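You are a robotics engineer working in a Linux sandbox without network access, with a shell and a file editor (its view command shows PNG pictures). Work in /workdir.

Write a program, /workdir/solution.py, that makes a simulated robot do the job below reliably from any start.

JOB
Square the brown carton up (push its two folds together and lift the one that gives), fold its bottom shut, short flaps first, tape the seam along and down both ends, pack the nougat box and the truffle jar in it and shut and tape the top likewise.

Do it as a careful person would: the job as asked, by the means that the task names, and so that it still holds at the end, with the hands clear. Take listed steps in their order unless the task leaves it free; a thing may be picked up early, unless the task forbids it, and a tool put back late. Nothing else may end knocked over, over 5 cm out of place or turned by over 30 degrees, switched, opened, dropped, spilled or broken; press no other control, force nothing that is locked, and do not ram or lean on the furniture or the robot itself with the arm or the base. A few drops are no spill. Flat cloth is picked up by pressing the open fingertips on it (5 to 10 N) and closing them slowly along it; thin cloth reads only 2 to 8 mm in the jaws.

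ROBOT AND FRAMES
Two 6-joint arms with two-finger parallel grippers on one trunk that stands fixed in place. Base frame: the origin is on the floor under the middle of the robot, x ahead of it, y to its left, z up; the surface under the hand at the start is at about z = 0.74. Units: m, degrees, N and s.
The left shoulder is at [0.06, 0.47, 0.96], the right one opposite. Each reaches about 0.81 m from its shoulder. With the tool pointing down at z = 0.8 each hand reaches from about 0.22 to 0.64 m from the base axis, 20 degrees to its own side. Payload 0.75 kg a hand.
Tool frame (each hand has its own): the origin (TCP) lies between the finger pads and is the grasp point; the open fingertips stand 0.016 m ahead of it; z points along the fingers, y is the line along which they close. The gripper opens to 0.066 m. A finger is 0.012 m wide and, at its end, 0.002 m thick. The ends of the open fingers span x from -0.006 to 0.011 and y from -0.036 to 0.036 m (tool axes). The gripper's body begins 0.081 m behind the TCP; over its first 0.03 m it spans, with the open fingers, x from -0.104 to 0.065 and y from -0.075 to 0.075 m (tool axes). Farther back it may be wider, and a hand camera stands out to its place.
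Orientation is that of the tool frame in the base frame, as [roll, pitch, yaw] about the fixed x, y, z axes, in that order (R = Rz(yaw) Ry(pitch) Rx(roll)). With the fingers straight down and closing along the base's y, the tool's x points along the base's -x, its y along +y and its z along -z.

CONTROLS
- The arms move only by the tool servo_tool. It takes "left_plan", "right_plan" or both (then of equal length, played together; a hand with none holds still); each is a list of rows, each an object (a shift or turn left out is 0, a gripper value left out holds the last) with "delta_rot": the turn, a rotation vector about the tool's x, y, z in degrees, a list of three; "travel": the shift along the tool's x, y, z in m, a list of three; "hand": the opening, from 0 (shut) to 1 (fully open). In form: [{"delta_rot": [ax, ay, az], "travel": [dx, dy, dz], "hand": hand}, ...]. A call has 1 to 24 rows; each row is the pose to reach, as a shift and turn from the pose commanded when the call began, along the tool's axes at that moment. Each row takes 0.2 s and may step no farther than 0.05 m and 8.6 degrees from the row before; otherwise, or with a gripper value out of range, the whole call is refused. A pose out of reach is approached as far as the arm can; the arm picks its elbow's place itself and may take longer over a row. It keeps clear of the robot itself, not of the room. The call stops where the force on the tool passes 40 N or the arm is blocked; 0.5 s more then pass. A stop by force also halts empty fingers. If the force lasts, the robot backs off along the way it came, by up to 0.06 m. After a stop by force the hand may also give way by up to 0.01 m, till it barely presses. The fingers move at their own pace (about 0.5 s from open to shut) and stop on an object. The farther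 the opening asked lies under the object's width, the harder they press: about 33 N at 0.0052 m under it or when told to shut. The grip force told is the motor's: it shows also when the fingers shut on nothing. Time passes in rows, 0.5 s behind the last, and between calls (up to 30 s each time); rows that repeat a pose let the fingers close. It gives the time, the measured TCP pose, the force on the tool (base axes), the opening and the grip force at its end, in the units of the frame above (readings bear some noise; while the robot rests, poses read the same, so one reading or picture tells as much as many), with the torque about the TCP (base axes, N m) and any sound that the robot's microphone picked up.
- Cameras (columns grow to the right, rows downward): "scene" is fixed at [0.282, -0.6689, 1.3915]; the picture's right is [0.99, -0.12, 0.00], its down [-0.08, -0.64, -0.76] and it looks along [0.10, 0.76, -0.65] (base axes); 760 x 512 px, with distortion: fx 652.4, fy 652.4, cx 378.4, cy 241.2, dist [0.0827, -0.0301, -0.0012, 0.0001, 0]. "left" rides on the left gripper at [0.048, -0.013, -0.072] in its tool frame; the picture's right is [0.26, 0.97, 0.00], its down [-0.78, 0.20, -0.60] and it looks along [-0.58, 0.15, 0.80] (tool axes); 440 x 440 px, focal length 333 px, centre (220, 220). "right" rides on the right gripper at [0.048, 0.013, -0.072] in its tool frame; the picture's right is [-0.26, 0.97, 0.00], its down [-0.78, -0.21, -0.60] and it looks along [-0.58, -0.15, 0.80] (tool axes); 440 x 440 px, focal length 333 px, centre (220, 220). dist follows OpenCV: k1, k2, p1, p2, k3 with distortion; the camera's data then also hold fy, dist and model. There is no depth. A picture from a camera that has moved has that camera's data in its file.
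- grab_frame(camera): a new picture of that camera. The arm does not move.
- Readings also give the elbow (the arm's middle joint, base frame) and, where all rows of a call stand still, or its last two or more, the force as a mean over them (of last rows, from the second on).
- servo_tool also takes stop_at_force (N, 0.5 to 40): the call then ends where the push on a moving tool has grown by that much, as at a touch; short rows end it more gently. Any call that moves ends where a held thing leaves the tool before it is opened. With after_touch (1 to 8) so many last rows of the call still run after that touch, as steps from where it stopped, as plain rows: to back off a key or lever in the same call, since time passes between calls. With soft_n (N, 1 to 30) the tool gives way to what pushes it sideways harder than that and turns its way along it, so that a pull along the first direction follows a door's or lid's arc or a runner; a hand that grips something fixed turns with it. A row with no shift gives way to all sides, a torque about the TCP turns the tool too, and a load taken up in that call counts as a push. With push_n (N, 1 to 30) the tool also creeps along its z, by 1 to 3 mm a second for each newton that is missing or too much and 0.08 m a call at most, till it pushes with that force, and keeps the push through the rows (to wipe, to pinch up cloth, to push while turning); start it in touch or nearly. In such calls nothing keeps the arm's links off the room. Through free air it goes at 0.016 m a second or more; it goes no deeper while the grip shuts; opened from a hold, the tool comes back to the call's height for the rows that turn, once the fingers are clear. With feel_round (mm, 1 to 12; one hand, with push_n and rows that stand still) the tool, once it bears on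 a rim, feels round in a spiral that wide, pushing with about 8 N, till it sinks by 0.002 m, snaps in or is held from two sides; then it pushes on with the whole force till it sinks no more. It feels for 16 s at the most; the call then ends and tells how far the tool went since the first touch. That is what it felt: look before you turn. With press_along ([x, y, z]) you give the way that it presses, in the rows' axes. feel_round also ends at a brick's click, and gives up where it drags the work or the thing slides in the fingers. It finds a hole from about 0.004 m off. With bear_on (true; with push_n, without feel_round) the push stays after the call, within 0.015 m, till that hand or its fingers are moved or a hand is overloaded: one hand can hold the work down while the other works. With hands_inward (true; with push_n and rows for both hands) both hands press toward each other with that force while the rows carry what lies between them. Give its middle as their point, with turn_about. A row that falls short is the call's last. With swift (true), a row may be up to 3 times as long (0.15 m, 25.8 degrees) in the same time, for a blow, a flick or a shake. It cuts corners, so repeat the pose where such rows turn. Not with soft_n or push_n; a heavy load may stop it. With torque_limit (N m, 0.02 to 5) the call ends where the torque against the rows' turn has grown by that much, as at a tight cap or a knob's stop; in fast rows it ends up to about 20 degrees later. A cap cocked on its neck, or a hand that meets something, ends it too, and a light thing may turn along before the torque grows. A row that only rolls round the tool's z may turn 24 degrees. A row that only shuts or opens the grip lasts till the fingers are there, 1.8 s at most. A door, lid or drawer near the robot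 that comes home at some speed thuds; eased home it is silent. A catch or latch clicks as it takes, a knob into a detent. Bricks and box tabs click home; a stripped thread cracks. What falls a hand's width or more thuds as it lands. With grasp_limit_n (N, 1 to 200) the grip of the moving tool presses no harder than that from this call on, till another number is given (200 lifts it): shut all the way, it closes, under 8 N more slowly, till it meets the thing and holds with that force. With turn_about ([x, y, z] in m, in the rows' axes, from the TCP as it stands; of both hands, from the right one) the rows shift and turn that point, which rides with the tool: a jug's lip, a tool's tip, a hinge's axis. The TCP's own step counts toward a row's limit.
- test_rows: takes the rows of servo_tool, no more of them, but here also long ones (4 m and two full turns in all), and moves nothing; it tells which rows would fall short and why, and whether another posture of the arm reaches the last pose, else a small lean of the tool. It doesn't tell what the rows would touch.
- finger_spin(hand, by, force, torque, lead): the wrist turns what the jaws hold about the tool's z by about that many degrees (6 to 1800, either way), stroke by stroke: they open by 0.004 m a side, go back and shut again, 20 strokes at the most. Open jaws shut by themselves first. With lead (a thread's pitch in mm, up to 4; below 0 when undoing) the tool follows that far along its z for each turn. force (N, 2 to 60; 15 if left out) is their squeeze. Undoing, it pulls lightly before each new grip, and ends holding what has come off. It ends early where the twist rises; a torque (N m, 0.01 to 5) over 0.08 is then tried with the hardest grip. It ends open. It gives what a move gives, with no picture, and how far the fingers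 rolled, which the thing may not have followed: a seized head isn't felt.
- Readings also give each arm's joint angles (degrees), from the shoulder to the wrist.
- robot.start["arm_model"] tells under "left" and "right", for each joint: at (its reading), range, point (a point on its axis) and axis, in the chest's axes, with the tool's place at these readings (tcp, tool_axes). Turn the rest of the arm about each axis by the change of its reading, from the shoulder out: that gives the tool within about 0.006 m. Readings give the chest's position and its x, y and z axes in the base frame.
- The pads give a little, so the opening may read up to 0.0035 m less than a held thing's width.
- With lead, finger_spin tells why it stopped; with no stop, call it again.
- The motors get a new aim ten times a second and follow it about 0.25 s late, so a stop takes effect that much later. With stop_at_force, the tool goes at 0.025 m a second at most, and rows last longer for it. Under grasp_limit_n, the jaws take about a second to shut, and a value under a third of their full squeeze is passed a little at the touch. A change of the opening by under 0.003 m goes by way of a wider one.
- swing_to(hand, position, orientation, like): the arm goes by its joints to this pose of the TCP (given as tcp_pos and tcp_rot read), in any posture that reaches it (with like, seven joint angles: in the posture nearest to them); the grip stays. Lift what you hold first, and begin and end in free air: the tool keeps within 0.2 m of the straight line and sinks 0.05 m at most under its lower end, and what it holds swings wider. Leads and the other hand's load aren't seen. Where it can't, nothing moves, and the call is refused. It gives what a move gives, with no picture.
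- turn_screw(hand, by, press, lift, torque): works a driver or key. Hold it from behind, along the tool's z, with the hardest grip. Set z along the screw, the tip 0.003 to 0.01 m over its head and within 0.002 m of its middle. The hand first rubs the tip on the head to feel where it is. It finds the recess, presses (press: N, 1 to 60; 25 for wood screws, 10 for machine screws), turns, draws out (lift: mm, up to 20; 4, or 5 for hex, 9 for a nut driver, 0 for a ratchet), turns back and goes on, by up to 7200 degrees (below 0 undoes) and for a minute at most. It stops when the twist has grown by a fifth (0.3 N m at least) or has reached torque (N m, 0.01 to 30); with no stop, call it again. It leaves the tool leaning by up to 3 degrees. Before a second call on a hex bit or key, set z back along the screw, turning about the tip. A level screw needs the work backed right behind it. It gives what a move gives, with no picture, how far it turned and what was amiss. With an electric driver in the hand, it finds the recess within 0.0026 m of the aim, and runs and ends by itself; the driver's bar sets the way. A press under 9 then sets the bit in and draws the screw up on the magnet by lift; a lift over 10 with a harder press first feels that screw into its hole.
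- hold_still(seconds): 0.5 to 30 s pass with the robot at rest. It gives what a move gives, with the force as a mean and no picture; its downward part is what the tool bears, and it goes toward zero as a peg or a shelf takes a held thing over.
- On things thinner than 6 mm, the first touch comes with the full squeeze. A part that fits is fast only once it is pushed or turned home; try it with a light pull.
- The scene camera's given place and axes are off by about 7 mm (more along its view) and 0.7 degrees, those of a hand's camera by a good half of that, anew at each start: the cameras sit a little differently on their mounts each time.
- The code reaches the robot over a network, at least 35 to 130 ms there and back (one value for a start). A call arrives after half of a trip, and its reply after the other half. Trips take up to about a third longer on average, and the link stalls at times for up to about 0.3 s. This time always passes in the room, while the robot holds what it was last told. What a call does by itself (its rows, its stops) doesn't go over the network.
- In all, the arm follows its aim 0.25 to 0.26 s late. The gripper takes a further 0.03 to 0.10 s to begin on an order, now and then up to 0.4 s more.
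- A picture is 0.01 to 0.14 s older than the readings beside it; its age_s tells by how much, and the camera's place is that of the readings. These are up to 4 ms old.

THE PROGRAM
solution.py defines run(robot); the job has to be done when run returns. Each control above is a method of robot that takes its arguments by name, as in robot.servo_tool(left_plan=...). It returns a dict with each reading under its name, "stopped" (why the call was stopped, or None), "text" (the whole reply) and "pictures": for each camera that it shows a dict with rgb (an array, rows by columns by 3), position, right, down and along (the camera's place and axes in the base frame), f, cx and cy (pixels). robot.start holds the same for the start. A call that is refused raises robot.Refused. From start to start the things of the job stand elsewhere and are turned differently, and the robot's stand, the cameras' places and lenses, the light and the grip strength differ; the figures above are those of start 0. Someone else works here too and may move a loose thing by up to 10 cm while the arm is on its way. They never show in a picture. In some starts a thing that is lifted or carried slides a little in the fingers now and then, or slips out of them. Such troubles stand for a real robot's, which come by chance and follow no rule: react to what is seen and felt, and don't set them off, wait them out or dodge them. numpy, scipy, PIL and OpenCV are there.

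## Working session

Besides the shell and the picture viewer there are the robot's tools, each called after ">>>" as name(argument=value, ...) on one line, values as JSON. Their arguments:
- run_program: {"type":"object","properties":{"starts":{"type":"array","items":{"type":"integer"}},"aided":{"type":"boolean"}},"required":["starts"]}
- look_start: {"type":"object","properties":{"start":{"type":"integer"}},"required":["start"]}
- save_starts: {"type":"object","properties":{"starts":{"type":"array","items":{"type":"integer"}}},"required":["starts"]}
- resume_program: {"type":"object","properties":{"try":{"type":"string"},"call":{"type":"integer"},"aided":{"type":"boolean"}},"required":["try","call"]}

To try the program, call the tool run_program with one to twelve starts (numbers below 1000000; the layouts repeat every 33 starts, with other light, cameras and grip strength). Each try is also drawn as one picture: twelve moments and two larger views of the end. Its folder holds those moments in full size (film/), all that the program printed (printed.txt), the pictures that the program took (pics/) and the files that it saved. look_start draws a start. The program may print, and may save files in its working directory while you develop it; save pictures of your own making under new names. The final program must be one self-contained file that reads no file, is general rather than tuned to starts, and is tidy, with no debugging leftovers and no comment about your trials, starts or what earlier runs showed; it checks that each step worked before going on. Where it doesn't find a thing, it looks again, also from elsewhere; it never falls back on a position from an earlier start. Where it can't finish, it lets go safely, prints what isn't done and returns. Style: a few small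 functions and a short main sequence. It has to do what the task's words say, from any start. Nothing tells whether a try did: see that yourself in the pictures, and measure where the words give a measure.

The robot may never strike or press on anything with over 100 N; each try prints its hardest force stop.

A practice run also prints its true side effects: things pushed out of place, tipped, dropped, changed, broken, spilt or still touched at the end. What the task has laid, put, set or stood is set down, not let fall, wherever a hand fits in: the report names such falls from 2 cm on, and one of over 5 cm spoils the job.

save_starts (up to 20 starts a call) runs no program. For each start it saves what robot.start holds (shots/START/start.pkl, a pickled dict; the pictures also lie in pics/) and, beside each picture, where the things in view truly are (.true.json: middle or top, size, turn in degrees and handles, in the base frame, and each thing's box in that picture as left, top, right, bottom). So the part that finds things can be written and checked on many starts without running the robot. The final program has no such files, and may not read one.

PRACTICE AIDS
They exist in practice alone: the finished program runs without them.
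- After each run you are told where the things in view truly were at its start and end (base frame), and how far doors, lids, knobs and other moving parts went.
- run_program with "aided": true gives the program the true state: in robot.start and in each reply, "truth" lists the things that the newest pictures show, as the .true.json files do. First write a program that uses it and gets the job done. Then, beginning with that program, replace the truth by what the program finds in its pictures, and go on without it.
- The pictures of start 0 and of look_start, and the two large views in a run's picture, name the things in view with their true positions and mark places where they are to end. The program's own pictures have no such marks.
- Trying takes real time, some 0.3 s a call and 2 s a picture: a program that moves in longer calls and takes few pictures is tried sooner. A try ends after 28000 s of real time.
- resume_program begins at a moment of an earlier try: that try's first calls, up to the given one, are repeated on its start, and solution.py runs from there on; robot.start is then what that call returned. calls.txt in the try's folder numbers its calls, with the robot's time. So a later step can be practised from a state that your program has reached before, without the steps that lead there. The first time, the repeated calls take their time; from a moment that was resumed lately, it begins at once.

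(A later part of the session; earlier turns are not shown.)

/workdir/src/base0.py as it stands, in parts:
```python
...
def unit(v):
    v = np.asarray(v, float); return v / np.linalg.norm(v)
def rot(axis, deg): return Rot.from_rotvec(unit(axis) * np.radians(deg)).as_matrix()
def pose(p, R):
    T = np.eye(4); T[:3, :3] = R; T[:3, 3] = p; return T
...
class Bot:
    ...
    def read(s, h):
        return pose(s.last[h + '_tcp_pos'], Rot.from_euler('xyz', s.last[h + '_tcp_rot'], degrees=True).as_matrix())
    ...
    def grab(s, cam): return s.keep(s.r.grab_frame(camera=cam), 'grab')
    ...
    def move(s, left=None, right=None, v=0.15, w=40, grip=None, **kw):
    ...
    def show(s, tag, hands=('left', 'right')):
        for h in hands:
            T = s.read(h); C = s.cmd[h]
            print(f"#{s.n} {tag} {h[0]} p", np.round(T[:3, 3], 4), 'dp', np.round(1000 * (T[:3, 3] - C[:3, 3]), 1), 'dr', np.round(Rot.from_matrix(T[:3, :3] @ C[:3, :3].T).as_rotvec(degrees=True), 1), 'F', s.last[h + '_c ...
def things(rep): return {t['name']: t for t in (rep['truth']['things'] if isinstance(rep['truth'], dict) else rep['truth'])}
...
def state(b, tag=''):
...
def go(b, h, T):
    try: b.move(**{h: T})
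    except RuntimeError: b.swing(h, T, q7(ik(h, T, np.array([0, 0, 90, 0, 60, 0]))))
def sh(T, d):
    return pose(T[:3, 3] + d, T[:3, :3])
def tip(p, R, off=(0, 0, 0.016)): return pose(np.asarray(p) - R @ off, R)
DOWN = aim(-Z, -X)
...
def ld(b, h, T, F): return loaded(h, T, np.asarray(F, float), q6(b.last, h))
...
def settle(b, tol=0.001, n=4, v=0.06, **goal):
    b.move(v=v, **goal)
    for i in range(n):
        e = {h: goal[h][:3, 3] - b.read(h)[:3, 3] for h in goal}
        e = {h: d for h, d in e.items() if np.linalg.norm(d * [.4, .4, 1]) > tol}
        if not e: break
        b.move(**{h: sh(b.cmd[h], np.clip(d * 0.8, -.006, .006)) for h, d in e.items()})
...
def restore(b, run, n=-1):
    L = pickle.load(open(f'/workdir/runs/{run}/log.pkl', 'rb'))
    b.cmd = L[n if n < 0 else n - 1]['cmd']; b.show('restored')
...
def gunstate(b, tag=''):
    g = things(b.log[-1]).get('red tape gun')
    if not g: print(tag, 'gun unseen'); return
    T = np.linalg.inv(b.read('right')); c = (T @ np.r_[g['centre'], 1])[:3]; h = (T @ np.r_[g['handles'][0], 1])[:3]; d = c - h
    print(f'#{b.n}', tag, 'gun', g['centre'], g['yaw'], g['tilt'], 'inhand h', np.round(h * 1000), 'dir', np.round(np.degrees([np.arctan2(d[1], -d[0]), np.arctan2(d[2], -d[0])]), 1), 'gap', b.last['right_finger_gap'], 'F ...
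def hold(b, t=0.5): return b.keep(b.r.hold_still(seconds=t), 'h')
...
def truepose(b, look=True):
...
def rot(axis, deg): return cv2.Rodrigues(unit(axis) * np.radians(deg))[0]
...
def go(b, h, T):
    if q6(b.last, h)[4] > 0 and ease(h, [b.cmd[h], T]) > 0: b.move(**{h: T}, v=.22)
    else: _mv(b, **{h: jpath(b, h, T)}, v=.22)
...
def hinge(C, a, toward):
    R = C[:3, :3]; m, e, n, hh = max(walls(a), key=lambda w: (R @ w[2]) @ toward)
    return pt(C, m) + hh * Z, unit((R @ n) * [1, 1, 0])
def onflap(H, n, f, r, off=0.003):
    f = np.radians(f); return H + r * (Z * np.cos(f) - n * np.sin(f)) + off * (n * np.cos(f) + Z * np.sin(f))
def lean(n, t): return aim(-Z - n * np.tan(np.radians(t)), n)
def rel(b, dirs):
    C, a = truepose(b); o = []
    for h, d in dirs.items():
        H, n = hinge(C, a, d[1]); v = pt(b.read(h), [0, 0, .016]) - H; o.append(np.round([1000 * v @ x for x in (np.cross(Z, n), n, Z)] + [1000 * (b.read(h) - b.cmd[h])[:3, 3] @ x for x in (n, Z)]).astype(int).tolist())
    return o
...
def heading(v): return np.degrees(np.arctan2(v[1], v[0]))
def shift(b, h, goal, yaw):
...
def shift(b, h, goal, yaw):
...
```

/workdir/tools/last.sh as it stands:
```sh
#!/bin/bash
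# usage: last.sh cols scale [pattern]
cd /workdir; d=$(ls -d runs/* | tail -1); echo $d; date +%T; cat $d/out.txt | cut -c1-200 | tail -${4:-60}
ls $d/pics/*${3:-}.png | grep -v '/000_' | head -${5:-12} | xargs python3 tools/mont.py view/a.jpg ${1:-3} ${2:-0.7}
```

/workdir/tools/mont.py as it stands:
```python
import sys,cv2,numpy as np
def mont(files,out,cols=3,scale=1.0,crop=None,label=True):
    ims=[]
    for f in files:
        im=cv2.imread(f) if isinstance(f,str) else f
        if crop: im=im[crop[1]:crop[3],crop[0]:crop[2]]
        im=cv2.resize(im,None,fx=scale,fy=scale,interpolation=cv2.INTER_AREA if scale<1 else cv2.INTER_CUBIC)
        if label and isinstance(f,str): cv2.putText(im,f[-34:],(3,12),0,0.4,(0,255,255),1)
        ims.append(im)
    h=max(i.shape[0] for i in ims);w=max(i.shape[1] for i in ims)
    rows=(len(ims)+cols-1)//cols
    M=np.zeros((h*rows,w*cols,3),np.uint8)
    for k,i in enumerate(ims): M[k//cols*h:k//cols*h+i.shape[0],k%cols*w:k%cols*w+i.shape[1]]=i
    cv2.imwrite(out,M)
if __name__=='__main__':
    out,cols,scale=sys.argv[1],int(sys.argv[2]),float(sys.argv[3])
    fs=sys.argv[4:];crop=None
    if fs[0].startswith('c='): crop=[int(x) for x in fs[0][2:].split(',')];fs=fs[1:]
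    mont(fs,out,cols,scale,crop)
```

```bash
cd /workdir && tools/last.sh 4 0.55
```

```text
runs/029_start26
12:36:03
#0 restored l p [0.4263 0.1673 1.0424] dp [-0.8  0.3 -7.7] dr [0.  0.9 0.3] F [2.7, -1.3, -3.4] gap 0.066
#0 restored r p [ 0.3384 -0.1777  1.0476] dp [-3.5  6.8 -2.5] dr [-0.2  0.2  0.5] F [6.0, 5.0, 0.2] gap 0.066
#4 t=185 f 150 [[-1, -43, -9, -11, 25], [-9, -46, -7, -16, 27]] Bf=-9 Bl=116 Br=110 Tb=2 a=87.0 ([0.331, 0.019, 0.861], -103.0, 90) 
#5 t=187 f 25 [[6, -25, 18, -2, -9], [-15, 2, 21, -6, -6]] Bf=-6 Bl=66 Br=74 Tb=1 a=87.0 ([0.338, 0.031, 0.861], -102.0, 90) 
#6 t=188 f 150 [[9, -51, -8, -10, 26], [-17, -33, -14, -13, 20]] Bf=-8 Bl=111 Br=130 Tb=2 a=87.7 ([0.34, 0.025, 0.861], -103.0, 90) 
#7 t=190 f 25 [[13, -42, 20, -4, -7], [-20, 18, 21, -6, -6]] Bf=-6 Bl=70 Br=75 a=87.0 ([0.348, 0.045, 0.861], -103.0, 90) 
#8 t=192 f 150 [[12, -55, -8, -11, 26], [-16, -30, -18, -13, 16]] Bf=-7 Bl=109 Br=138 Tb=1 a=87.8 ([0.344, 0.028, 0.861], -104.0, 90) 
#9 t=198 held Bf=-7 Bl=109 Br=138 a=87.9 ([0.344, 0.028, 0.861], -104.0, 90) 
#10 t=199 f 25 [[15, -43, 19, -2, -8], [-21, 19, 22, -7, -5]] Bf=-7 Bl=72 Br=83 Tf=1 a=87.2 ([0.35, 0.047, 0.861], -103.0, 90) 
#11 t=201 f 150 [[12, -55, -7, -10, 27], [-16, -30, -18, -13, 16]] Bf=-7 Bl=109 Br=139 Tf=1 a=87.7 ([0.344, 0.028, 0.861], -104.0, 90) 
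#12 t=227 held Bf=-7 Bl=109 Br=138 Tf=1 a=87.8 ([0.343, 0.028, 0.861], -104.0, 90) 
#13 t=229 f 25 [[15, -41, 19, -2, -8], [-21, 17, 21, -7, -6]] Bf=-7 Bl=70 Br=84 Tf=1 a=87.2 ([0.349, 0.045, 0.861], -103.0, 90) 
#14 t=239 held Bf=-7 Bl=68 Br=84 Tf=1 a=87.2 ([0.349, 0.045, 0.861], -103.0, 90) 
#16 t=241  Bf=-7 Bl=66 Br=84 Tf=1 a=87.2 ([0.349, 0.045, 0.861], -103.0, 90) 
```

```bash
cd /workdir && cat > exp/e12.py <<'EOF'
def main(b):
    restore(b, '029_start26'); b.grab('scene'); C, a = truepose(b)
    HN = {'left': hinge(C, a, Y), 'right': hinge(C, a, -Y)}
    def P(h, f, r, tilt, F=0, off=.003):
        H, n = HN[h]
        return ld(b, h, tip(onflap(H, n, f, r, off), lean(n, tilt), (np.interp(f, [0, 90], [-.006, .006]), 0, .016)), -F * onflap(0, n, f, 0, 1))
    b.move(**{h: P(h, 20, .1, 32, 0, .02) for h in HN})
    b.move(**{h: sh(P(h, 70, .026, 32), .01 * Z) for h in HN}); f0 = 70
    for f, t, F in ((100, 0, 4), (140, 6, 8), (100, 0, 2), (70, 0, 0)):
        b.move(v=.05, **{h: [P(h, x, .026, 32, F) for x in np.linspace(f0, f, 8)[1:]] for h in HN}); f0 = f; state(b, f'f {f} {rel(b, HN)}')
        if t: hold(b, t); state(b, 'held'); b.show('')
    b.move(**{h: sh(b.cmd[h], .1 * Z + .06 * HN[h][1]) for h in HN}); state(b)
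    b.move(left=sh(b.cmd['left'], [0, .2, 0])); b.grab('scene')
    shift(b, 'right', np.array([0.42, 0.0]), -15)
    b.move(right=sh(b.cmd['right'], [-.03, -.1, .0])); b.grab('scene'); C, a = truepose(b); print('RESUME', b.n)
    HN = {'left': hinge(C, a, Y), 'right': hinge(C, a, -Y)}
    b.move(grip={'left': 1, 'right': 1})
    for h in HN: go(b, h, P(h, 0, .12, 55, 0, .04))
    b.move(**{h: P(h, 0, .055, 55, 0, .025) for h in HN}); f0 = -10
    for f in (0, 15, 30, 45, 60, 75, 90):
        b.move(v=.05, **{h: [P(h, x, .055, 55, np.clip(x / 10, 0, 5)) for x in np.linspace(f0, f, 8)] for h in HN}); f0 = f; state(b, f'f {f} {rel(b, HN)}')
        if f in (90,): b.grab('scene'); b.grab('right'); b.show('')
EOF
cat src/base0.py exp/e12.py > solution.py
```

```text
(no output)
```

>>> resume_program(try="runs/029_start26", call=174, aided=true)

```text
start 26: the program ran to its end; ended at 288 s after 33 calls; force stops 0; side effects: order back bottom is still touched; order front bottom is still touched; picture: runs/030_start26/film.png
truly, at the start (base frame, m): brown carton middle [0.455, 0.02, 0.742], turned -90.0 degrees; nougat box middle [0.508, 0.251, 0.757], turned -147.0 degrees; brown carton inside top [0.41, 0.02, 0.813], turned -90.0 degrees; truffle jar middle [0.363, -0.264, 0.776], turned -54.0 degrees; brown carton back bottom flap middle [0.369, -0.12, 0.751], turned to 0.0 degrees (shut 90.0, open 0.0); brown carton left bottom flap middle [0.373, 0.05, 0.748], turned to 0.0 degrees (shut 90.0, open 0.0); brown carton front bottom flap middle [0.369, 0.02, 0.742], turned to 0.0 degrees (shut 90.0, open 0.0); brown carton left wall middle [0.455, 0.05, 0.748], turned to 2.0 degrees (shut 90.0, open 0.0); brown carton back wall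 middle [0.455, -0.12, 0.751], turned to 178.0 degrees (shut 90.0, open 0.0); brown carton right wall middle [0.455, -0.15, 0.744], turned to 2.0 degrees (shut 90.0, open 0.0); brown carton left top flap middle [0.537, 0.05, 0.748], turned to 0.0 degrees (shut 90.0, open 0.0); brown carton back top flap middle [0.541, -0.12, 0.751], turned to 0.0 degrees (shut 90.0, open 0.0); brown carton right top flap middle [0.537, -0.15, 0.744], turned to -0.0 degrees (shut 90.0, open 0.0); brown carton front top flap middle [0.541, 0.02, 0.742], turned to 0.0 degrees (shut 90.0, open 0.0); red tape gun middle [0.489, -0.416, 0.769], turned 10.0 degrees
truly, at the end (base frame, m): brown carton middle [0.436, 0.077, 0.861], turned 166.0 degrees; nougat box middle [0.451, 0.496, 0.757], turned -178.0 degrees; brown carton inside top [0.418, 0.008, 0.906], turned 166.0 degrees; truffle jar middle [0.332, -0.545, 0.776], turned -56.0 degrees; brown carton front bottom flap middle [0.427, 0.043, 0.912], turned to 90.3 degrees (shut 90.0, open 0.0); brown carton back bottom flap middle [0.409, -0.027, 0.912], turned to 90.3 degrees (shut 90.0, open 0.0); brown carton right bottom flap middle [0.354, 0.024, 0.908], turned to 90.0 degrees (shut 90.0, open 0.0); brown carton left bottom flap middle [0.482, -0.008, 0.908], turned to 90.0 degrees (shut 90.0, open 0.0); brown carton back wall middle [0.4, -0.062, 0.861], turned to 90.4 degrees (shut 90.0, open 0.0); brown carton right wall middle [0.319, 0.032, 0.861], turned to 89.6 degrees (shut 90.0, open 0.0); brown carton left wall middle [0.517, -0.017, 0.861], turned to 89.6 degrees (shut 90.0, open 0.0); brown carton back top flap middle [0.4, -0.061, 0.775], turned to 0.6 degrees (shut 90.0, open 0.0); brown carton right top flap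 middle [0.319, 0.033, 0.779], turned to -0.0 degrees (shut 90.0, open 0.0); brown carton left top flap middle [0.517, -0.017, 0.779], turned to 0.0 degrees (shut 90.0, open 0.0); leaflet middle [0.824, -0.05, 0.873], turned -90.0 degrees; red tape gun middle [0.489, -0.416, 0.769], turned 10.0 degrees
truly, parts that move: brown carton back bottom flap turns from 90 (shut) to 0 (open) degrees: 0 at the start, -1.5 to 90.3 on the way, 90.3 at the end; brown carton left bottom flap turns from 90 (shut) to 0 (open) degrees: 0 at the start, 0 to 138.3 on the way, 90 at the end; brown carton front bottom flap turns from 90 (shut) to 0 (open) degrees: 0 at the start, -9 to 90.3 on the way, 90.3 at the end; brown carton left wall turns from 90 (shut) to 0 (open) degrees: 2 at the start, 2 to 89.9 on the way, 89.6 at the end; brown carton back wall turns from 90 (shut) to 0 (open) degrees: 178 at the start, 90.1 to 178 on the way, 90.4 at the end; brown carton right wall turns from 90 (shut) to 0 (open) degrees: 2 at the start, 2 to 89.9 on the way, 89.6 at the end; brown carton left top flap turns from 90 (shut) to 0 (open) degrees: 0 at the start, 0 to 0 on the way, 0 at the end; brown carton back top flap turns from 90 (shut) to 0 (open) degrees: 0 at the start, -0.9 to 2.9 on the way, 0.6 at the end
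```

```bash
cd /workdir && tools/last.sh 4 0.55
```

```text
runs/030_start26
12:39:20
#0 restored l p [0.4424 0.1955 1.0393] dp [ -2.6   0.4 -10. ] dr [-0.1  1.2  0.2] F [2.0, -0.9, -4.8] gap 0.066
#0 restored r p [ 0.3431 -0.1877  1.0479] dp [-2.9  8.4 -1.4] dr [-0.3  0.2  0.3] F [7.3, 5.9, 1.0] gap 0.066
#4 t=246 f 100 [[2, -31, 6, -4, 11], [-6, -32, 2, -5, 9]] Bf=-7 Bl=95 Br=101 Tb=1 a=87.3 ([0.35, 0.045, 0.861], -103.0, 90) 
#5 t=247 f 140 [[3, -26, -12, -25, 14], [-8, -27, -15, -15, 13]] Bf=-7 Bl=138 Br=139 Tb=1 a=87.3 ([0.351, 0.045, 0.861], -103.0, 90) 
#6 t=254 held Bf=-7 Bl=138 Br=139 Tb=1 a=87.4 ([0.351, 0.045, 0.861], -103.0, 90) 
#6  l p [0.4357 0.1083 0.9101] dp [-13.1 -22.5  13.8] dr [-2.4 -1.6 -3.5] F [-0.5, -6.2, 9.6] gap 0.0658
#6  r p [ 0.3945 -0.0529  0.9068] dp [-7.5 17.4 13. ] dr [ 1.7 -0.9  0.7] F [5.7, 9.7, 7.7] gap 0.066
#7 t=255 f 100 [[6, -34, -7, -5, -5], [-9, -32, -5, -3, -3]] Bf=-7 Bl=122 Br=116 Tb=1 a=87.5 ([0.35, 0.045, 0.861], -103.0, 90) 
#8 t=256 f 70 [[6, -31, 5, -5, -9], [-10, -31, 4, -5, -9]] Bf=-7 Bl=100 Br=98 Tb=1 a=87.5 ([0.35, 0.045, 0.861], -103.0, 90) 
#9 t=258  Bf=-7 Bl=82 Br=84 Tb=1 a=87.4 ([0.35, 0.045, 0.861], -103.0, 90) 
best right (1, -1, 35, np.float64(-92.05793545775839)) 30
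#18 t=271 shifted Bf=-7 Bl=82 Br=84 a=88.2 ([0.428, 0.074, 0.861], 166.0, 90) 
RESUME 20
#25 t=281 f 0 [[3, 8, 50, 2, 0], [-8, 6, 50, -1, 0]] Bf=-5 Bl=82 Br=84 a=87.5 ([0.428, 0.074, 0.861], 167.0, 90) 
#26 t=282 f 15 [[3, -6, 50, 12, 0], [-8, -3, 50, 3, -1]] Bb=9 Bf=9 Bl=82 Br=84 a=88.2 ([0.433, 0.078, 0.861], 167.0, 90) 
#27 t=283 f 30 [[3, -17, 48, 19, 2], [-8, -16, 46, 5, 0]] Bb=24 Bf=21 Bl=83 Br=84 a=89.4 ([0.434, 0.078, 0.861], 167.0, 90) 
#28 t=284 f 45 [[2, -32, 40, 19, 5], [-7, -27, 39, 5, 3]] Bb=40 Bf=40 Bl=85 Br=85 a=89.9 ([0.436, 0.078, 0.861], 166.0, 90) 
#29 t=286 f 60 [[3, -41, 31, 18, 7], [-7, -36, 29, 5, 5]] Bb=59 Bf=59 Bl=87 Br=87 a=89.9 ([0.436, 0.078, 0.861], 166.0, 90) 
#30 t=286 f 75 [[2, -49, 20, 14, 9], [-8, -44, 17, 4, 6]] Bb=78 Bf=77 Bl=88 Br=88 a=89.9 ([0.436, 0.079, 0.861], 166.0, 90) 
#31 t=288 f 90 [[10, -63, 9, -2, 12], [-17, -55, 8, -5, 11]] Bb=90 Bf=90 Bl=90 Br=90 a=89.6 ([0.436, 0.077, 0.861], 166.0, 90) 
#33  l p [0.4139 0.0305 0.9303] dp [-1.7 -1.9 11.6] dr [-1.5 -1.2 -0.7] F [-3.9, 4.0, 7.3] gap 0.066
#33  r p [ 0.3946 -0.0166  0.9294] dp [-4.1  5.7 10.5] dr [ 0.8 -0.7  0.7] F [-2.8, -4.0, 6.6] gap 0.066
```

```bash
cd /workdir && cat >> src/base0.py <<'EOF'
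def flap_pose(b, h, HN, f, r, tilt, F=0, off=.003):
    H, n = HN[h]
    return ld(b, h, tip(onflap(H, n, f, r, off), lean(n, tilt), (np.interp(f, [0, 90], [-.006, .006]), 0, .016)), -F * onflap(0, n, f, 0, 1))
def inhand(b):
    g = things(b.log[-1])['red tape gun']; T = b.read('right'); c = np.array(g['centre']); h = np.array(g['handles'][0])
    R = Rot.align_vectors([unit(c - h), T[:3, 1]], [unit([0.0935, 0.0175, 0]), Y], weights=[np.inf, 1])[0].as_matrix()
    G = pose(h + R @ [0.236, -0.034, 0], R); return np.linalg.inv(G) @ T
EOF
cat > exp/e13.py <<'EOF'
def main(b):
    restore(b, '030_start26', 11); b.grab('scene')
    shift(b, 'right', np.array([0.41, -0.01]), -30)
    b.move(right=sh(b.cmd['right'], [-.03, -.1, .0])); b.grab('scene'); C, a = truepose(b)
    HN = {'left': hinge(C, a, Y), 'right': hinge(C, a, -Y)}; n = HN['left'][1]
    P = lambda h, *a: flap_pose(b, h, HN, *a)
    b.move(grip={'left': 1, 'right': 1})
    for h in HN: go(b, h, P(h, 0, .09, 60, 0, .04))
    b.move(**{h: P(h, 0, .055, 60, 0, .025) for h in HN})
    b.move(v=.05, **{h: [P(h, x, .055 if h == 'left' else np.interp(x, [45, 90], [.055, .035]), 60, np.clip(x / 10, 0, 5)) for x in np.linspace(-10, 90, 12)] for h in HN}); state(b, f'{rel(b, HN)}')
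    print('RESUME', b.n)
    s = np.cross(Z, n)
    b.move(v=.04, left=sh(P('left', 90, .06, 72, 8), .0 * s), grip={'left': 0}); state(b, f'{rel(b, HN)}')
    b.move(v=.04, left=sh(P('left', 90, .088, 72, 10), .0 * s)); state(b, f'{rel(b, HN)}')
    b.move(v=.05, right=sh(b.cmd['right'], .06 * Z - .06 * n)); state(b, f'{rel(b, HN)}')
    b.move(v=.04, left=sh(P('left', 90, .088, 72, 10), .05 * s)); state(b, f'{rel(b, HN)}'); b.grab('right')
    b.move(right=sh(b.cmd['right'], [0, -.2, 0])); b.grab('scene')
    g = things(b.log[-1])['red tape gun']
    Rg = rot(Z, g['yaw']); G = pose(np.array(g['handles'][0]) + Rg @ [0.236, -0.034, 0], Rg)
    H = pose([-0.185, 0.034, -0.001], rot(Y, -30) @ DOWN)
    go(b, 'right', sh(G @ H, 0.12 * Z)); b.move(grip={'right': 0.7})
    b.move(right=sh(G @ H, 0.04 * Z)); settle(b, right=G @ H)
    b.move(grip={'right': 0}); hold(b); gunstate(b, 'gripped')
    b.move(right=sh(G @ H, 0.15 * Z), v=0.08); gunstate(b, 'lifted'); H = inhand(b); print(np.round(H, 3))
    C, a = truepose(b); c = C[:3, 3]; B = rot(Z, heading(-s))
    gun = lambda x, z, th: pose(c - s * x + (z + .052) * Z, B @ rot(Y, th) @ rot(X, 90)) @ H
    go(b, 'right', sh(gun(.14, .03, 60), -.15 * n)); b.move(right=sh(gun(.14, -.04, 90), -.12 * n)); b.move(right=gun(.14, -.04, 90)); b.grab('scene'); b.grab('left'); gunstate(b); state(b)
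EOF
cat src/base0.py exp/e13.py > solution.py
```

```text
(no output)
```

>>> resume_program(try="runs/030_start26", call=185, aided=true)

```text
start 26: the program ran to its end; ended at 299 s after 25 calls; force stops 0; side effects: order front bottom is still touched; picture: runs/031_start26/film.png
truly, at the start (base frame, m): brown carton middle [0.455, 0.02, 0.742], turned -90.0 degrees; nougat box middle [0.508, 0.251, 0.757], turned -147.0 degrees; brown carton inside top [0.41, 0.02, 0.813], turned -90.0 degrees; truffle jar middle [0.363, -0.264, 0.776], turned -54.0 degrees; brown carton back bottom flap middle [0.369, -0.12, 0.751], turned to 0.0 degrees (shut 90.0, open 0.0); brown carton left bottom flap middle [0.373, 0.05, 0.748], turned to 0.0 degrees (shut 90.0, open 0.0); brown carton front bottom flap middle [0.369, 0.02, 0.742], turned to 0.0 degrees (shut 90.0, open 0.0); brown carton left wall middle [0.455, 0.05, 0.748], turned to 2.0 degrees (shut 90.0, open 0.0); brown carton back wall middle [0.455, -0.12, 0.751], turned to 178.0 degrees (shut 90.0, open 0.0); brown carton right wall middle [0.455, -0.15, 0.744], turned to 2.0 degrees (shut 90.0, open 0.0); brown carton left top flap middle [0.537, 0.05, 0.748], turned to 0.0 degrees (shut 90.0, open 0.0); brown carton back top flap middle [0.541, -0.12, 0.751], turned to 0.0 degrees (shut 90.0, open 0.0); brown carton right top flap middle [0.537, -0.15, 0.744], turned to -0.0 degrees (shut 90.0, open 0.0); brown carton front top flap middle [0.541, 0.02, 0.742], turned to 0.0 degrees (shut 90.0, open 0.0); red tape gun middle [0.489, -0.416, 0.769], turned 10.0 degrees
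truly, at the end (base frame, m): brown carton middle [0.408, 0.071, 0.861], turned 150.0 degrees; nougat box middle [0.451, 0.496, 0.757], turned -178.0 degrees; brown carton inside top [0.372, 0.009, 0.906], turned 150.0 degrees; truffle jar middle [0.332, -0.545, 0.776], turned -56.0 degrees; brown carton front bottom flap middle [0.39, 0.04, 0.912], turned to 90.3 degrees (shut 90.0, open 0.0); brown carton back bottom flap middle [0.348, -0.031, 0.938], turned to 44.5 degrees (shut 90.0, open 0.0); brown carton right bottom flap middle [0.314, 0.042, 0.908], turned to 90.0 degrees (shut 90.0, open 0.0); brown carton left bottom flap middle [0.429, -0.024, 0.908], turned to 90.0 degrees (shut 90.0, open 0.0); red tape gun middle [0.489, -0.416, 0.769], turned 10.0 degrees; brown carton back wall middle [0.335, -0.053, 0.861], turned to 90.3 degrees (shut 90.0, open 0.0); brown carton right wall middle [0.283, 0.06, 0.861], turned to 89.7 degrees (shut 90.0, open 0.0); brown carton left wall middle [0.46, -0.042, 0.861], turned to 89.7 degrees (shut 90.0, open 0.0); brown carton back top flap middle [0.336, -0.052, 0.775], turned to 2.2 degrees (shut 90.0, open 0.0); brown carton right top flap middle [0.283, 0.06, 0.779], turned to -0.0 degrees (shut 90.0, open 0.0); brown carton left top flap middle [0.46, -0.042, 0.779], turned to 0.0 degrees (shut 90.0, open 0.0)
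truly, parts that move: brown carton back bottom flap turns from 90 (shut) to 0 (open) degrees: 0 at the start, -0.7 to 82.8 on the way, 44.5 at the end; brown carton left bottom flap turns from 90 (shut) to 0 (open) degrees: 0 at the start, 0 to 138.3 on the way, 90 at the end; brown carton front bottom flap turns from 90 (shut) to 0 (open) degrees: 0 at the start, -7.1 to 90.4 on the way, 90.3 at the end; brown carton left wall turns from 90 (shut) to 0 (open) degrees: 2 at the start, 2 to 89.7 on the way, 89.7 at the end; brown carton back wall turns from 90 (shut) to 0 (open) degrees: 178 at the start, 90.3 to 178 on the way, 90.3 at the end; brown carton right wall turns from 90 (shut) to 0 (open) degrees: 2 at the start, 2 to 89.7 on the way, 89.7 at the end; brown carton left top flap turns from 90 (shut) to 0 (open) degrees: 0 at the start, 0 to 0 on the way, 0 at the end; brown carton back top flap turns from 90 (shut) to 0 (open) degrees: 0 at the start, -0.4 to 6.9 on the way, 2.2 at the end
```

```bash
cd /workdir && tools/last.sh 4 0.55
```

```text
runs/031_start26
12:41:14
#0 restored l p [0.4529 0.3661 1.0301] dp [ 0.7  0.5 -5.3] dr [-1.   0.5  0.2] F [11.3, -0.3, 0.1] gap 0.066
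#0 restored r p [ 0.3785 -0.106   1.0272] dp [-5.3  7.6 -8.2] dr [-0.7  0.5  0.6] F [5.2, 4.7, -2.5] gap 0.066
best right (1, -1, 35, np.float64(-107.05793545775839)) 30
#8 t=272 shifted Bf=-7 Bl=82 Br=84 a=87.2 ([0.441, 0.056, 0.861], 151.0, 90) 
#15 t=286 [[4, -61, 12, 1, 14], [-18, -37, 13, -8, 15]] Bb=80 Bf=88 Bl=89 Br=89 Tb=1 a=89.5 ([0.451, 0.057, 0.861], 150.0, 90) 
RESUME 15
#16 t=286 [[7, -71, 9, -4, 17], [-18, -35, 12, -8, 14]] Bb=80 Bf=90 Bl=90 Br=90 Tb=1 Tf=1 a=89.3 ([0.452, 0.057, 0.861], 150.0, 90) 
#17 t=288 [[3, -75, 8, 11, 22], [-18, -42, 12, -7, 14]] Bb=82 Bf=90 Bl=90 Br=90 Tb=6 Tf=-4 a=89.3 ([0.448, 0.051, 0.861], 150.0, 90) 
#18 t=290 [[4, -79, 7, 8, 21], [-20, 21, 55, -4, -3]] Bb=44 Bf=90 Bl=90 Br=90 Tb=6 Tf=-2 a=89.3 ([0.448, 0.051, 0.861], 150.0, 90) 
#19 t=292 [[4, -78, 7, 6, 20], [24, 19, 54, -4, -4]] Bb=44 Bf=90 Bl=90 Br=90 Tb=2 Tf=-2 a=89.4 ([0.408, 0.071, 0.861], 150.0, 90) 
=v, **goal)
    ~~~~~~^^^^^^^^^^^^^
  File "solution.py", line 131, in _move
    if p is not None: check(s, h, p)
                      ~~~~~^^^^^^^^^
  File "solution.py", line 125, in check
    if n is None or np.abs(n - q).max() > 40: raise RuntimeError(f'unreachable {h} {np.round(blend(A, B, s)[:3, 3], 3)} {np.round(q)} {np.round(iks(h, blend(A, B, s)))}')
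                                              ^^^^^^^^^^^^^^^^^^^^^^^^^^^^^^^^^^^^^^^^^^^^^^^^^^^^^^^^^^^^^^^^^^^^^^^^^^^^^^^^^^^^^^^^^^^^^^^^^^^^^^^^^^^^^^^^^^^^^^^^^^^^
RuntimeError: unreachable right [ 0.45  -0.44   0.795] [  4.  14. 134.  57.   5. -63.] [[   2.   17.  134.   97.    4. -104.]
 [   2.   17.  134.  -83.   -4.   76.]]
```

View /workdir/view/a.jpg

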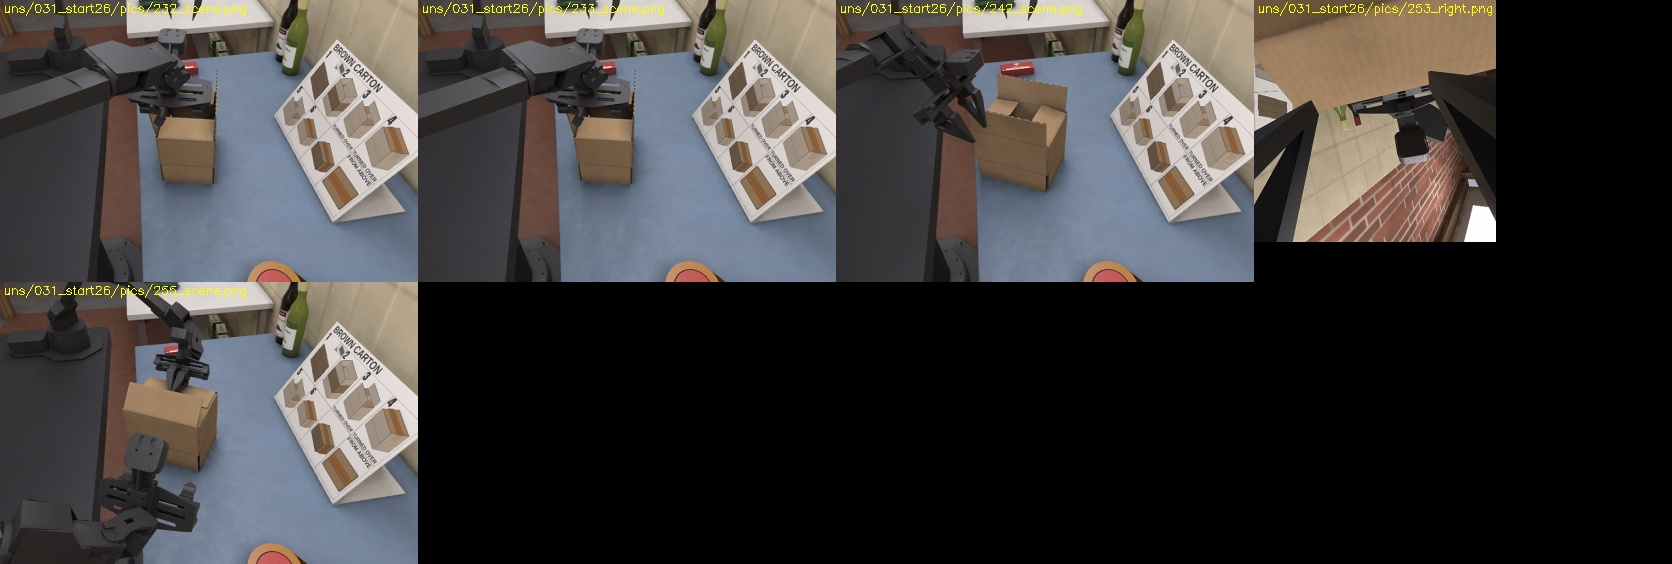

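```bash
cd /workdir && cat > exp/e14.py <<'EOF'
def main(b):
    restore(b, '031_start26'); b.grab('scene'); C, a = truepose(b); n = hinge(C, a, Y)[1]; s = np.cross(Z, n)
    b.move(left=sh(b.cmd['left'], .1 * Z + .05 * n), v=.06); state(b)
    g = things(b.log[-1])['red tape gun']
    Rg = rot(Z, g['yaw']); G = pose(np.array(g['handles'][0]) + Rg @ [0.236, -0.034, 0], Rg)
    H = pose([-0.178, 0.034, -0.001], rot(Y, -10) @ DOWN)
    b.move(right=sh(b.cmd['right'], .08 * Z)); go(b, 'right', sh(G @ H, 0.12 * Z))
    b.move(right=sh(G @ H, 0.04 * Z)); settle(b, right=G @ H)
    b.move(grip={'right': 0}); hold(b); gunstate(b, 'gripped')
    b.move(right=sh(G @ H, 0.17 * Z), v=0.08); gunstate(b, 'lifted'); H = inhand(b); print(np.round(H, 3))
    C, a = truepose(b); c = C[:3, 3] + .052 * Z; n = hinge(C, a, Y)[1]; s = np.cross(Z, n); B = rot(Z, heading(-s))
    L = lambda z, F=0: ld(b, 'left', tip(c + .065 * s + z * Z, lean(s, 55), (.008, 0, .016)), -F * Z)
    b.move(grip={'left': 1}); go(b, 'left', L(.09)); settle(b, left=L(.05))
    for f in (50, 60, 70, 80, 90):
        r = .054; b.move(left=L(r * np.cos(np.radians(f)), (f - 40) / 50 * 16), grip={'left': (2 * (.0715 - r * np.sin(np.radians(f)))) / .066}, v=.04); state(b, f'f {f}')
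    b.show(''); b.grab('scene')
    gun = lambda x, z, th: pose(c - s * x + z * Z, B @ rot(Y, th) @ rot(X, 90)) @ H
    go(b, 'right', sh(gun(.14, .03, 60), -.15 * n)); b.move(right=sh(gun(.14, -.04, 90), -.12 * n)); b.move(right=gun(.14, -.04, 90)); b.grab('scene'); b.grab('left'); b.grab('right'); gunstate(b); state(b)
EOF
cat src/base0.py exp/e14.py > solution.py
```

```text
(no output)
```

>>> resume_program(try="runs/031_start26", call=210, aided=true)

```text
start 26: the program ran to its end; ended at 338 s after 26 calls; force stops 0; side effects: order back bottom is still touched; order front bottom is still touched; order gun is still touched; picture: runs/032_start26/film.png
truly, at the start (base frame, m): brown carton middle [0.455, 0.02, 0.742], turned -90.0 degrees; nougat box middle [0.508, 0.251, 0.757], turned -147.0 degrees; brown carton inside top [0.41, 0.02, 0.813], turned -90.0 degrees; truffle jar middle [0.363, -0.264, 0.776], turned -54.0 degrees; brown carton back bottom flap middle [0.369, -0.12, 0.751], turned to 0.0 degrees (shut 90.0, open 0.0); brown carton left bottom flap middle [0.373, 0.05, 0.748], turned to 0.0 degrees (shut 90.0, open 0.0); brown carton front bottom flap middle [0.369, 0.02, 0.742], turned to 0.0 degrees (shut 90.0, open 0.0); brown carton left wall middle [0.455, 0.05, 0.748], turned to 2.0 degrees (shut 90.0, open 0.0); brown carton back wall middle [0.455, -0.12, 0.751], turned to 178.0 degrees (shut 90.0, open 0.0); brown carton right wall middle [0.455, -0.15, 0.744], turned to 2.0 degrees (shut 90.0, open 0.0); brown carton left top flap middle [0.537, 0.05, 0.748], turned to 0.0 degrees (shut 90.0, open 0.0); brown carton back top flap middle [0.541, -0.12, 0.751], turned to 0.0 degrees (shut 90.0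, open 0.0); brown carton right top flap middle [0.537, -0.15, 0.744], turned to -0.0 degrees (shut 90.0, open 0.0); brown carton front top flap middle [0.541, 0.02, 0.742], turned to 0.0 degrees (shut 90.0, open 0.0); red tape gun middle [0.489, -0.416, 0.769], turned 10.0 degrees
truly, at the end (base frame, m): brown carton middle [0.406, 0.092, 0.861], turned 146.0 degrees; nougat box middle [0.451, 0.496, 0.757], turned -178.0 degrees; brown carton inside top [0.366, 0.032, 0.906], turned 146.0 degrees; truffle jar middle [0.332, -0.545, 0.776], turned -56.0 degrees; brown carton right bottom flap middle [0.311, 0.069, 0.908], turned to 90.0 degrees (shut 90.0, open 0.0); red tape gun middle [0.375, -0.155, 1.083], turned -38.0 degrees; brown carton right wall middle [0.281, 0.088, 0.861], turned to 89.8 degrees (shut 90.0, open 0.0); brown carton front bottom flap middle [0.386, 0.062, 0.912], turned to 90.3 degrees (shut 90.0, open 0.0); brown carton back bottom flap middle [0.346, 0.002, 0.912], turned to 90.3 degrees (shut 90.0, open 0.0); brown carton back wall middle [0.326, -0.028, 0.861], turned to 90.2 degrees (shut 90.0, open 0.0); brown carton left bottom flap middle [0.421, -0.005, 0.908], turned to 90.0 degrees (shut 90.0, open 0.0); brown carton front top flap middle [0.406, 0.091, 0.775], turned to 1.0 degrees (shut 90.0, open 0.0); brown carton back top flap middle [0.326, -0.027, 0.775], turned to 0.7 degrees (shut 90.0, open 0.0); brown carton left wall middle [0.451, -0.025, 0.861], turned to 89.8 degrees (shut 90.0, open 0.0); brown carton left top flap middle [0.451, -0.025, 0.779], turned to 0.0 degrees (shut 90.0, open 0.0)
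truly, parts that move: brown carton back bottom flap turns from 90 (shut) to 0 (open) degrees: 0 at the start, -0.7 to 90.3 on the way, 90.3 at the end; brown carton left bottom flap turns from 90 (shut) to 0 (open) degrees: 0 at the start, 0 to 90 on the way, 90 at the end; brown carton front bottom flap turns from 90 (shut) to 0 (open) degrees: 0 at the start, -7.1 to 90.4 on the way, 90.3 at the end; brown carton left wall turns from 90 (shut) to 0 (open) degrees: 2 at the start, 2 to 89.8 on the way, 89.8 at the end; brown carton back wall turns from 90 (shut) to 0 (open) degrees: 178 at the start, 90.2 to 178 on the way, 90.2 at the end; brown carton right wall turns from 90 (shut) to 0 (open) degrees: 2 at the start, 2 to 89.8 on the way, 89.8 at the end; brown carton left top flap turns from 90 (shut) to 0 (open) degrees: 0 at the start, 0 to 0 on the way, 0 at the end; brown carton back top flap turns from 90 (shut) to 0 (open) degrees: 0 at the start, -0.4 to 6.9 on the way, 0.7 at the end
```

```bash
cd /workdir && tools/last.sh 3 0.7
```

```text
runs/032_start26
12:43:24
#0 restored l p [0.3716 0.0185 0.924 ] dp [13.7 -0.8 20.7] dr [-3.3 -1.9  1.6] F [6.9, -3.2, 11.6] gap 0.0
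#0 restored r p [ 0.4494 -0.431   0.8126] dp [-0.8  9.1  4.6] dr [ 0.3 -0.5  1.1] F [1.6, -0.9, 0.5] gap 0.046
#2 t=302  Bb=44 Bf=52 Bl=87 Br=86 a=89.6 ([0.403, 0.089, 0.861], 148.0, 90) 
#10 gripped gun [0.489, -0.415, 0.769] 10.0 0 inhand h [ 57.   2. -12.] dir [ 9.6 10.7] gap 0.0219 F [3.3, 0.0, 6.8] M [0.08, 0.31, -0.04] 
#11 lifted gun [0.48, -0.41, 0.9] 11.0 33 inhand h [ 38.   0. -34.] dir [13.1 41.5] gap 0.0219 F [0.9, 0.3, -10.9] M [-0.03, 0.03, -0.03] 
[[-0.749 -0.013  0.662 -0.185]
 [-0.01   1.     0.009  0.034]
 [-0.662  0.    -0.749 -0.   ]
 [ 0.     0.     0.     1.   ]]
#19 t=326 f 50 Bb=52 Bf=52 Bl=87 Br=87 a=89.6 ([0.405, 0.09, 0.861], 147.0, 90) 
#20 t=327 f 60 Bb=62 Bf=62 Bl=87 Br=87 a=89.8 ([0.406, 0.092, 0.861], 146.0, 90) 
#21 t=328 f 70 Bb=73 Bf=73 Bl=88 Br=88 a=89.8 ([0.406, 0.092, 0.861], 146.0, 90) 
#22 t=329 f 80 Bb=86 Bf=86 Bl=89 Br=89 a=89.8 ([0.406, 0.092, 0.861], 146.0, 90) 
#23 t=330 f 90 Bb=90 Bf=90 Bl=90 Br=90 a=89.8 ([0.406, 0.092, 0.861], 146.0, 90) 
#23  l p [0.3001 0.0684 0.929 ] dp [ 3.3 -8.5 24.2] dr [-2.1 -3.1 -0.6] F [-0.3, -0.1, 15.7] gap 0.0347
#23  r p [ 0.4498 -0.4328  0.9279] dp [ -7.3   6.1 -10.1] dr [0.3 1.6 0.6] F [3.5, -0.4, -7.3] gap 0.0219
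~^^^^^^^^^^^^^^^^^^^^^^^^^^^^^^^^^^^^^^^^
  File "solution.py", line 131, in _move
    if p is not None: check(s, h, p)
                      ~~~~~^^^^^^^^^
  File "solution.py", line 125, in check
    if n is None or np.abs(n - q).max() > 40: raise RuntimeError(f'unreachable {h} {np.round(blend(A, B, s)[:3, 3], 3)} {np.round(q)} {np.round(iks(h, blend(A, B, s)))}')
                                              ^^^^^^^^^^^^^^^^^^^^^^^^^^^^^^^^^^^^^^^^^^^^^^^^^^^^^^^^^^^^^^^^^^^^^^^^^^^^^^^^^^^^^^^^^^^^^^^^^^^^^^^^^^^^^^^^^^^^^^^^^^^^
RuntimeError: unreachable right [ 0.362 -0.143  1.112] [  59.  -13.  110.  -36.   38. -172.] [[ 54. -13. 110. -27.  34. 179.]
 [ 54. -13. 110. 153. -34.  -1.]]
```

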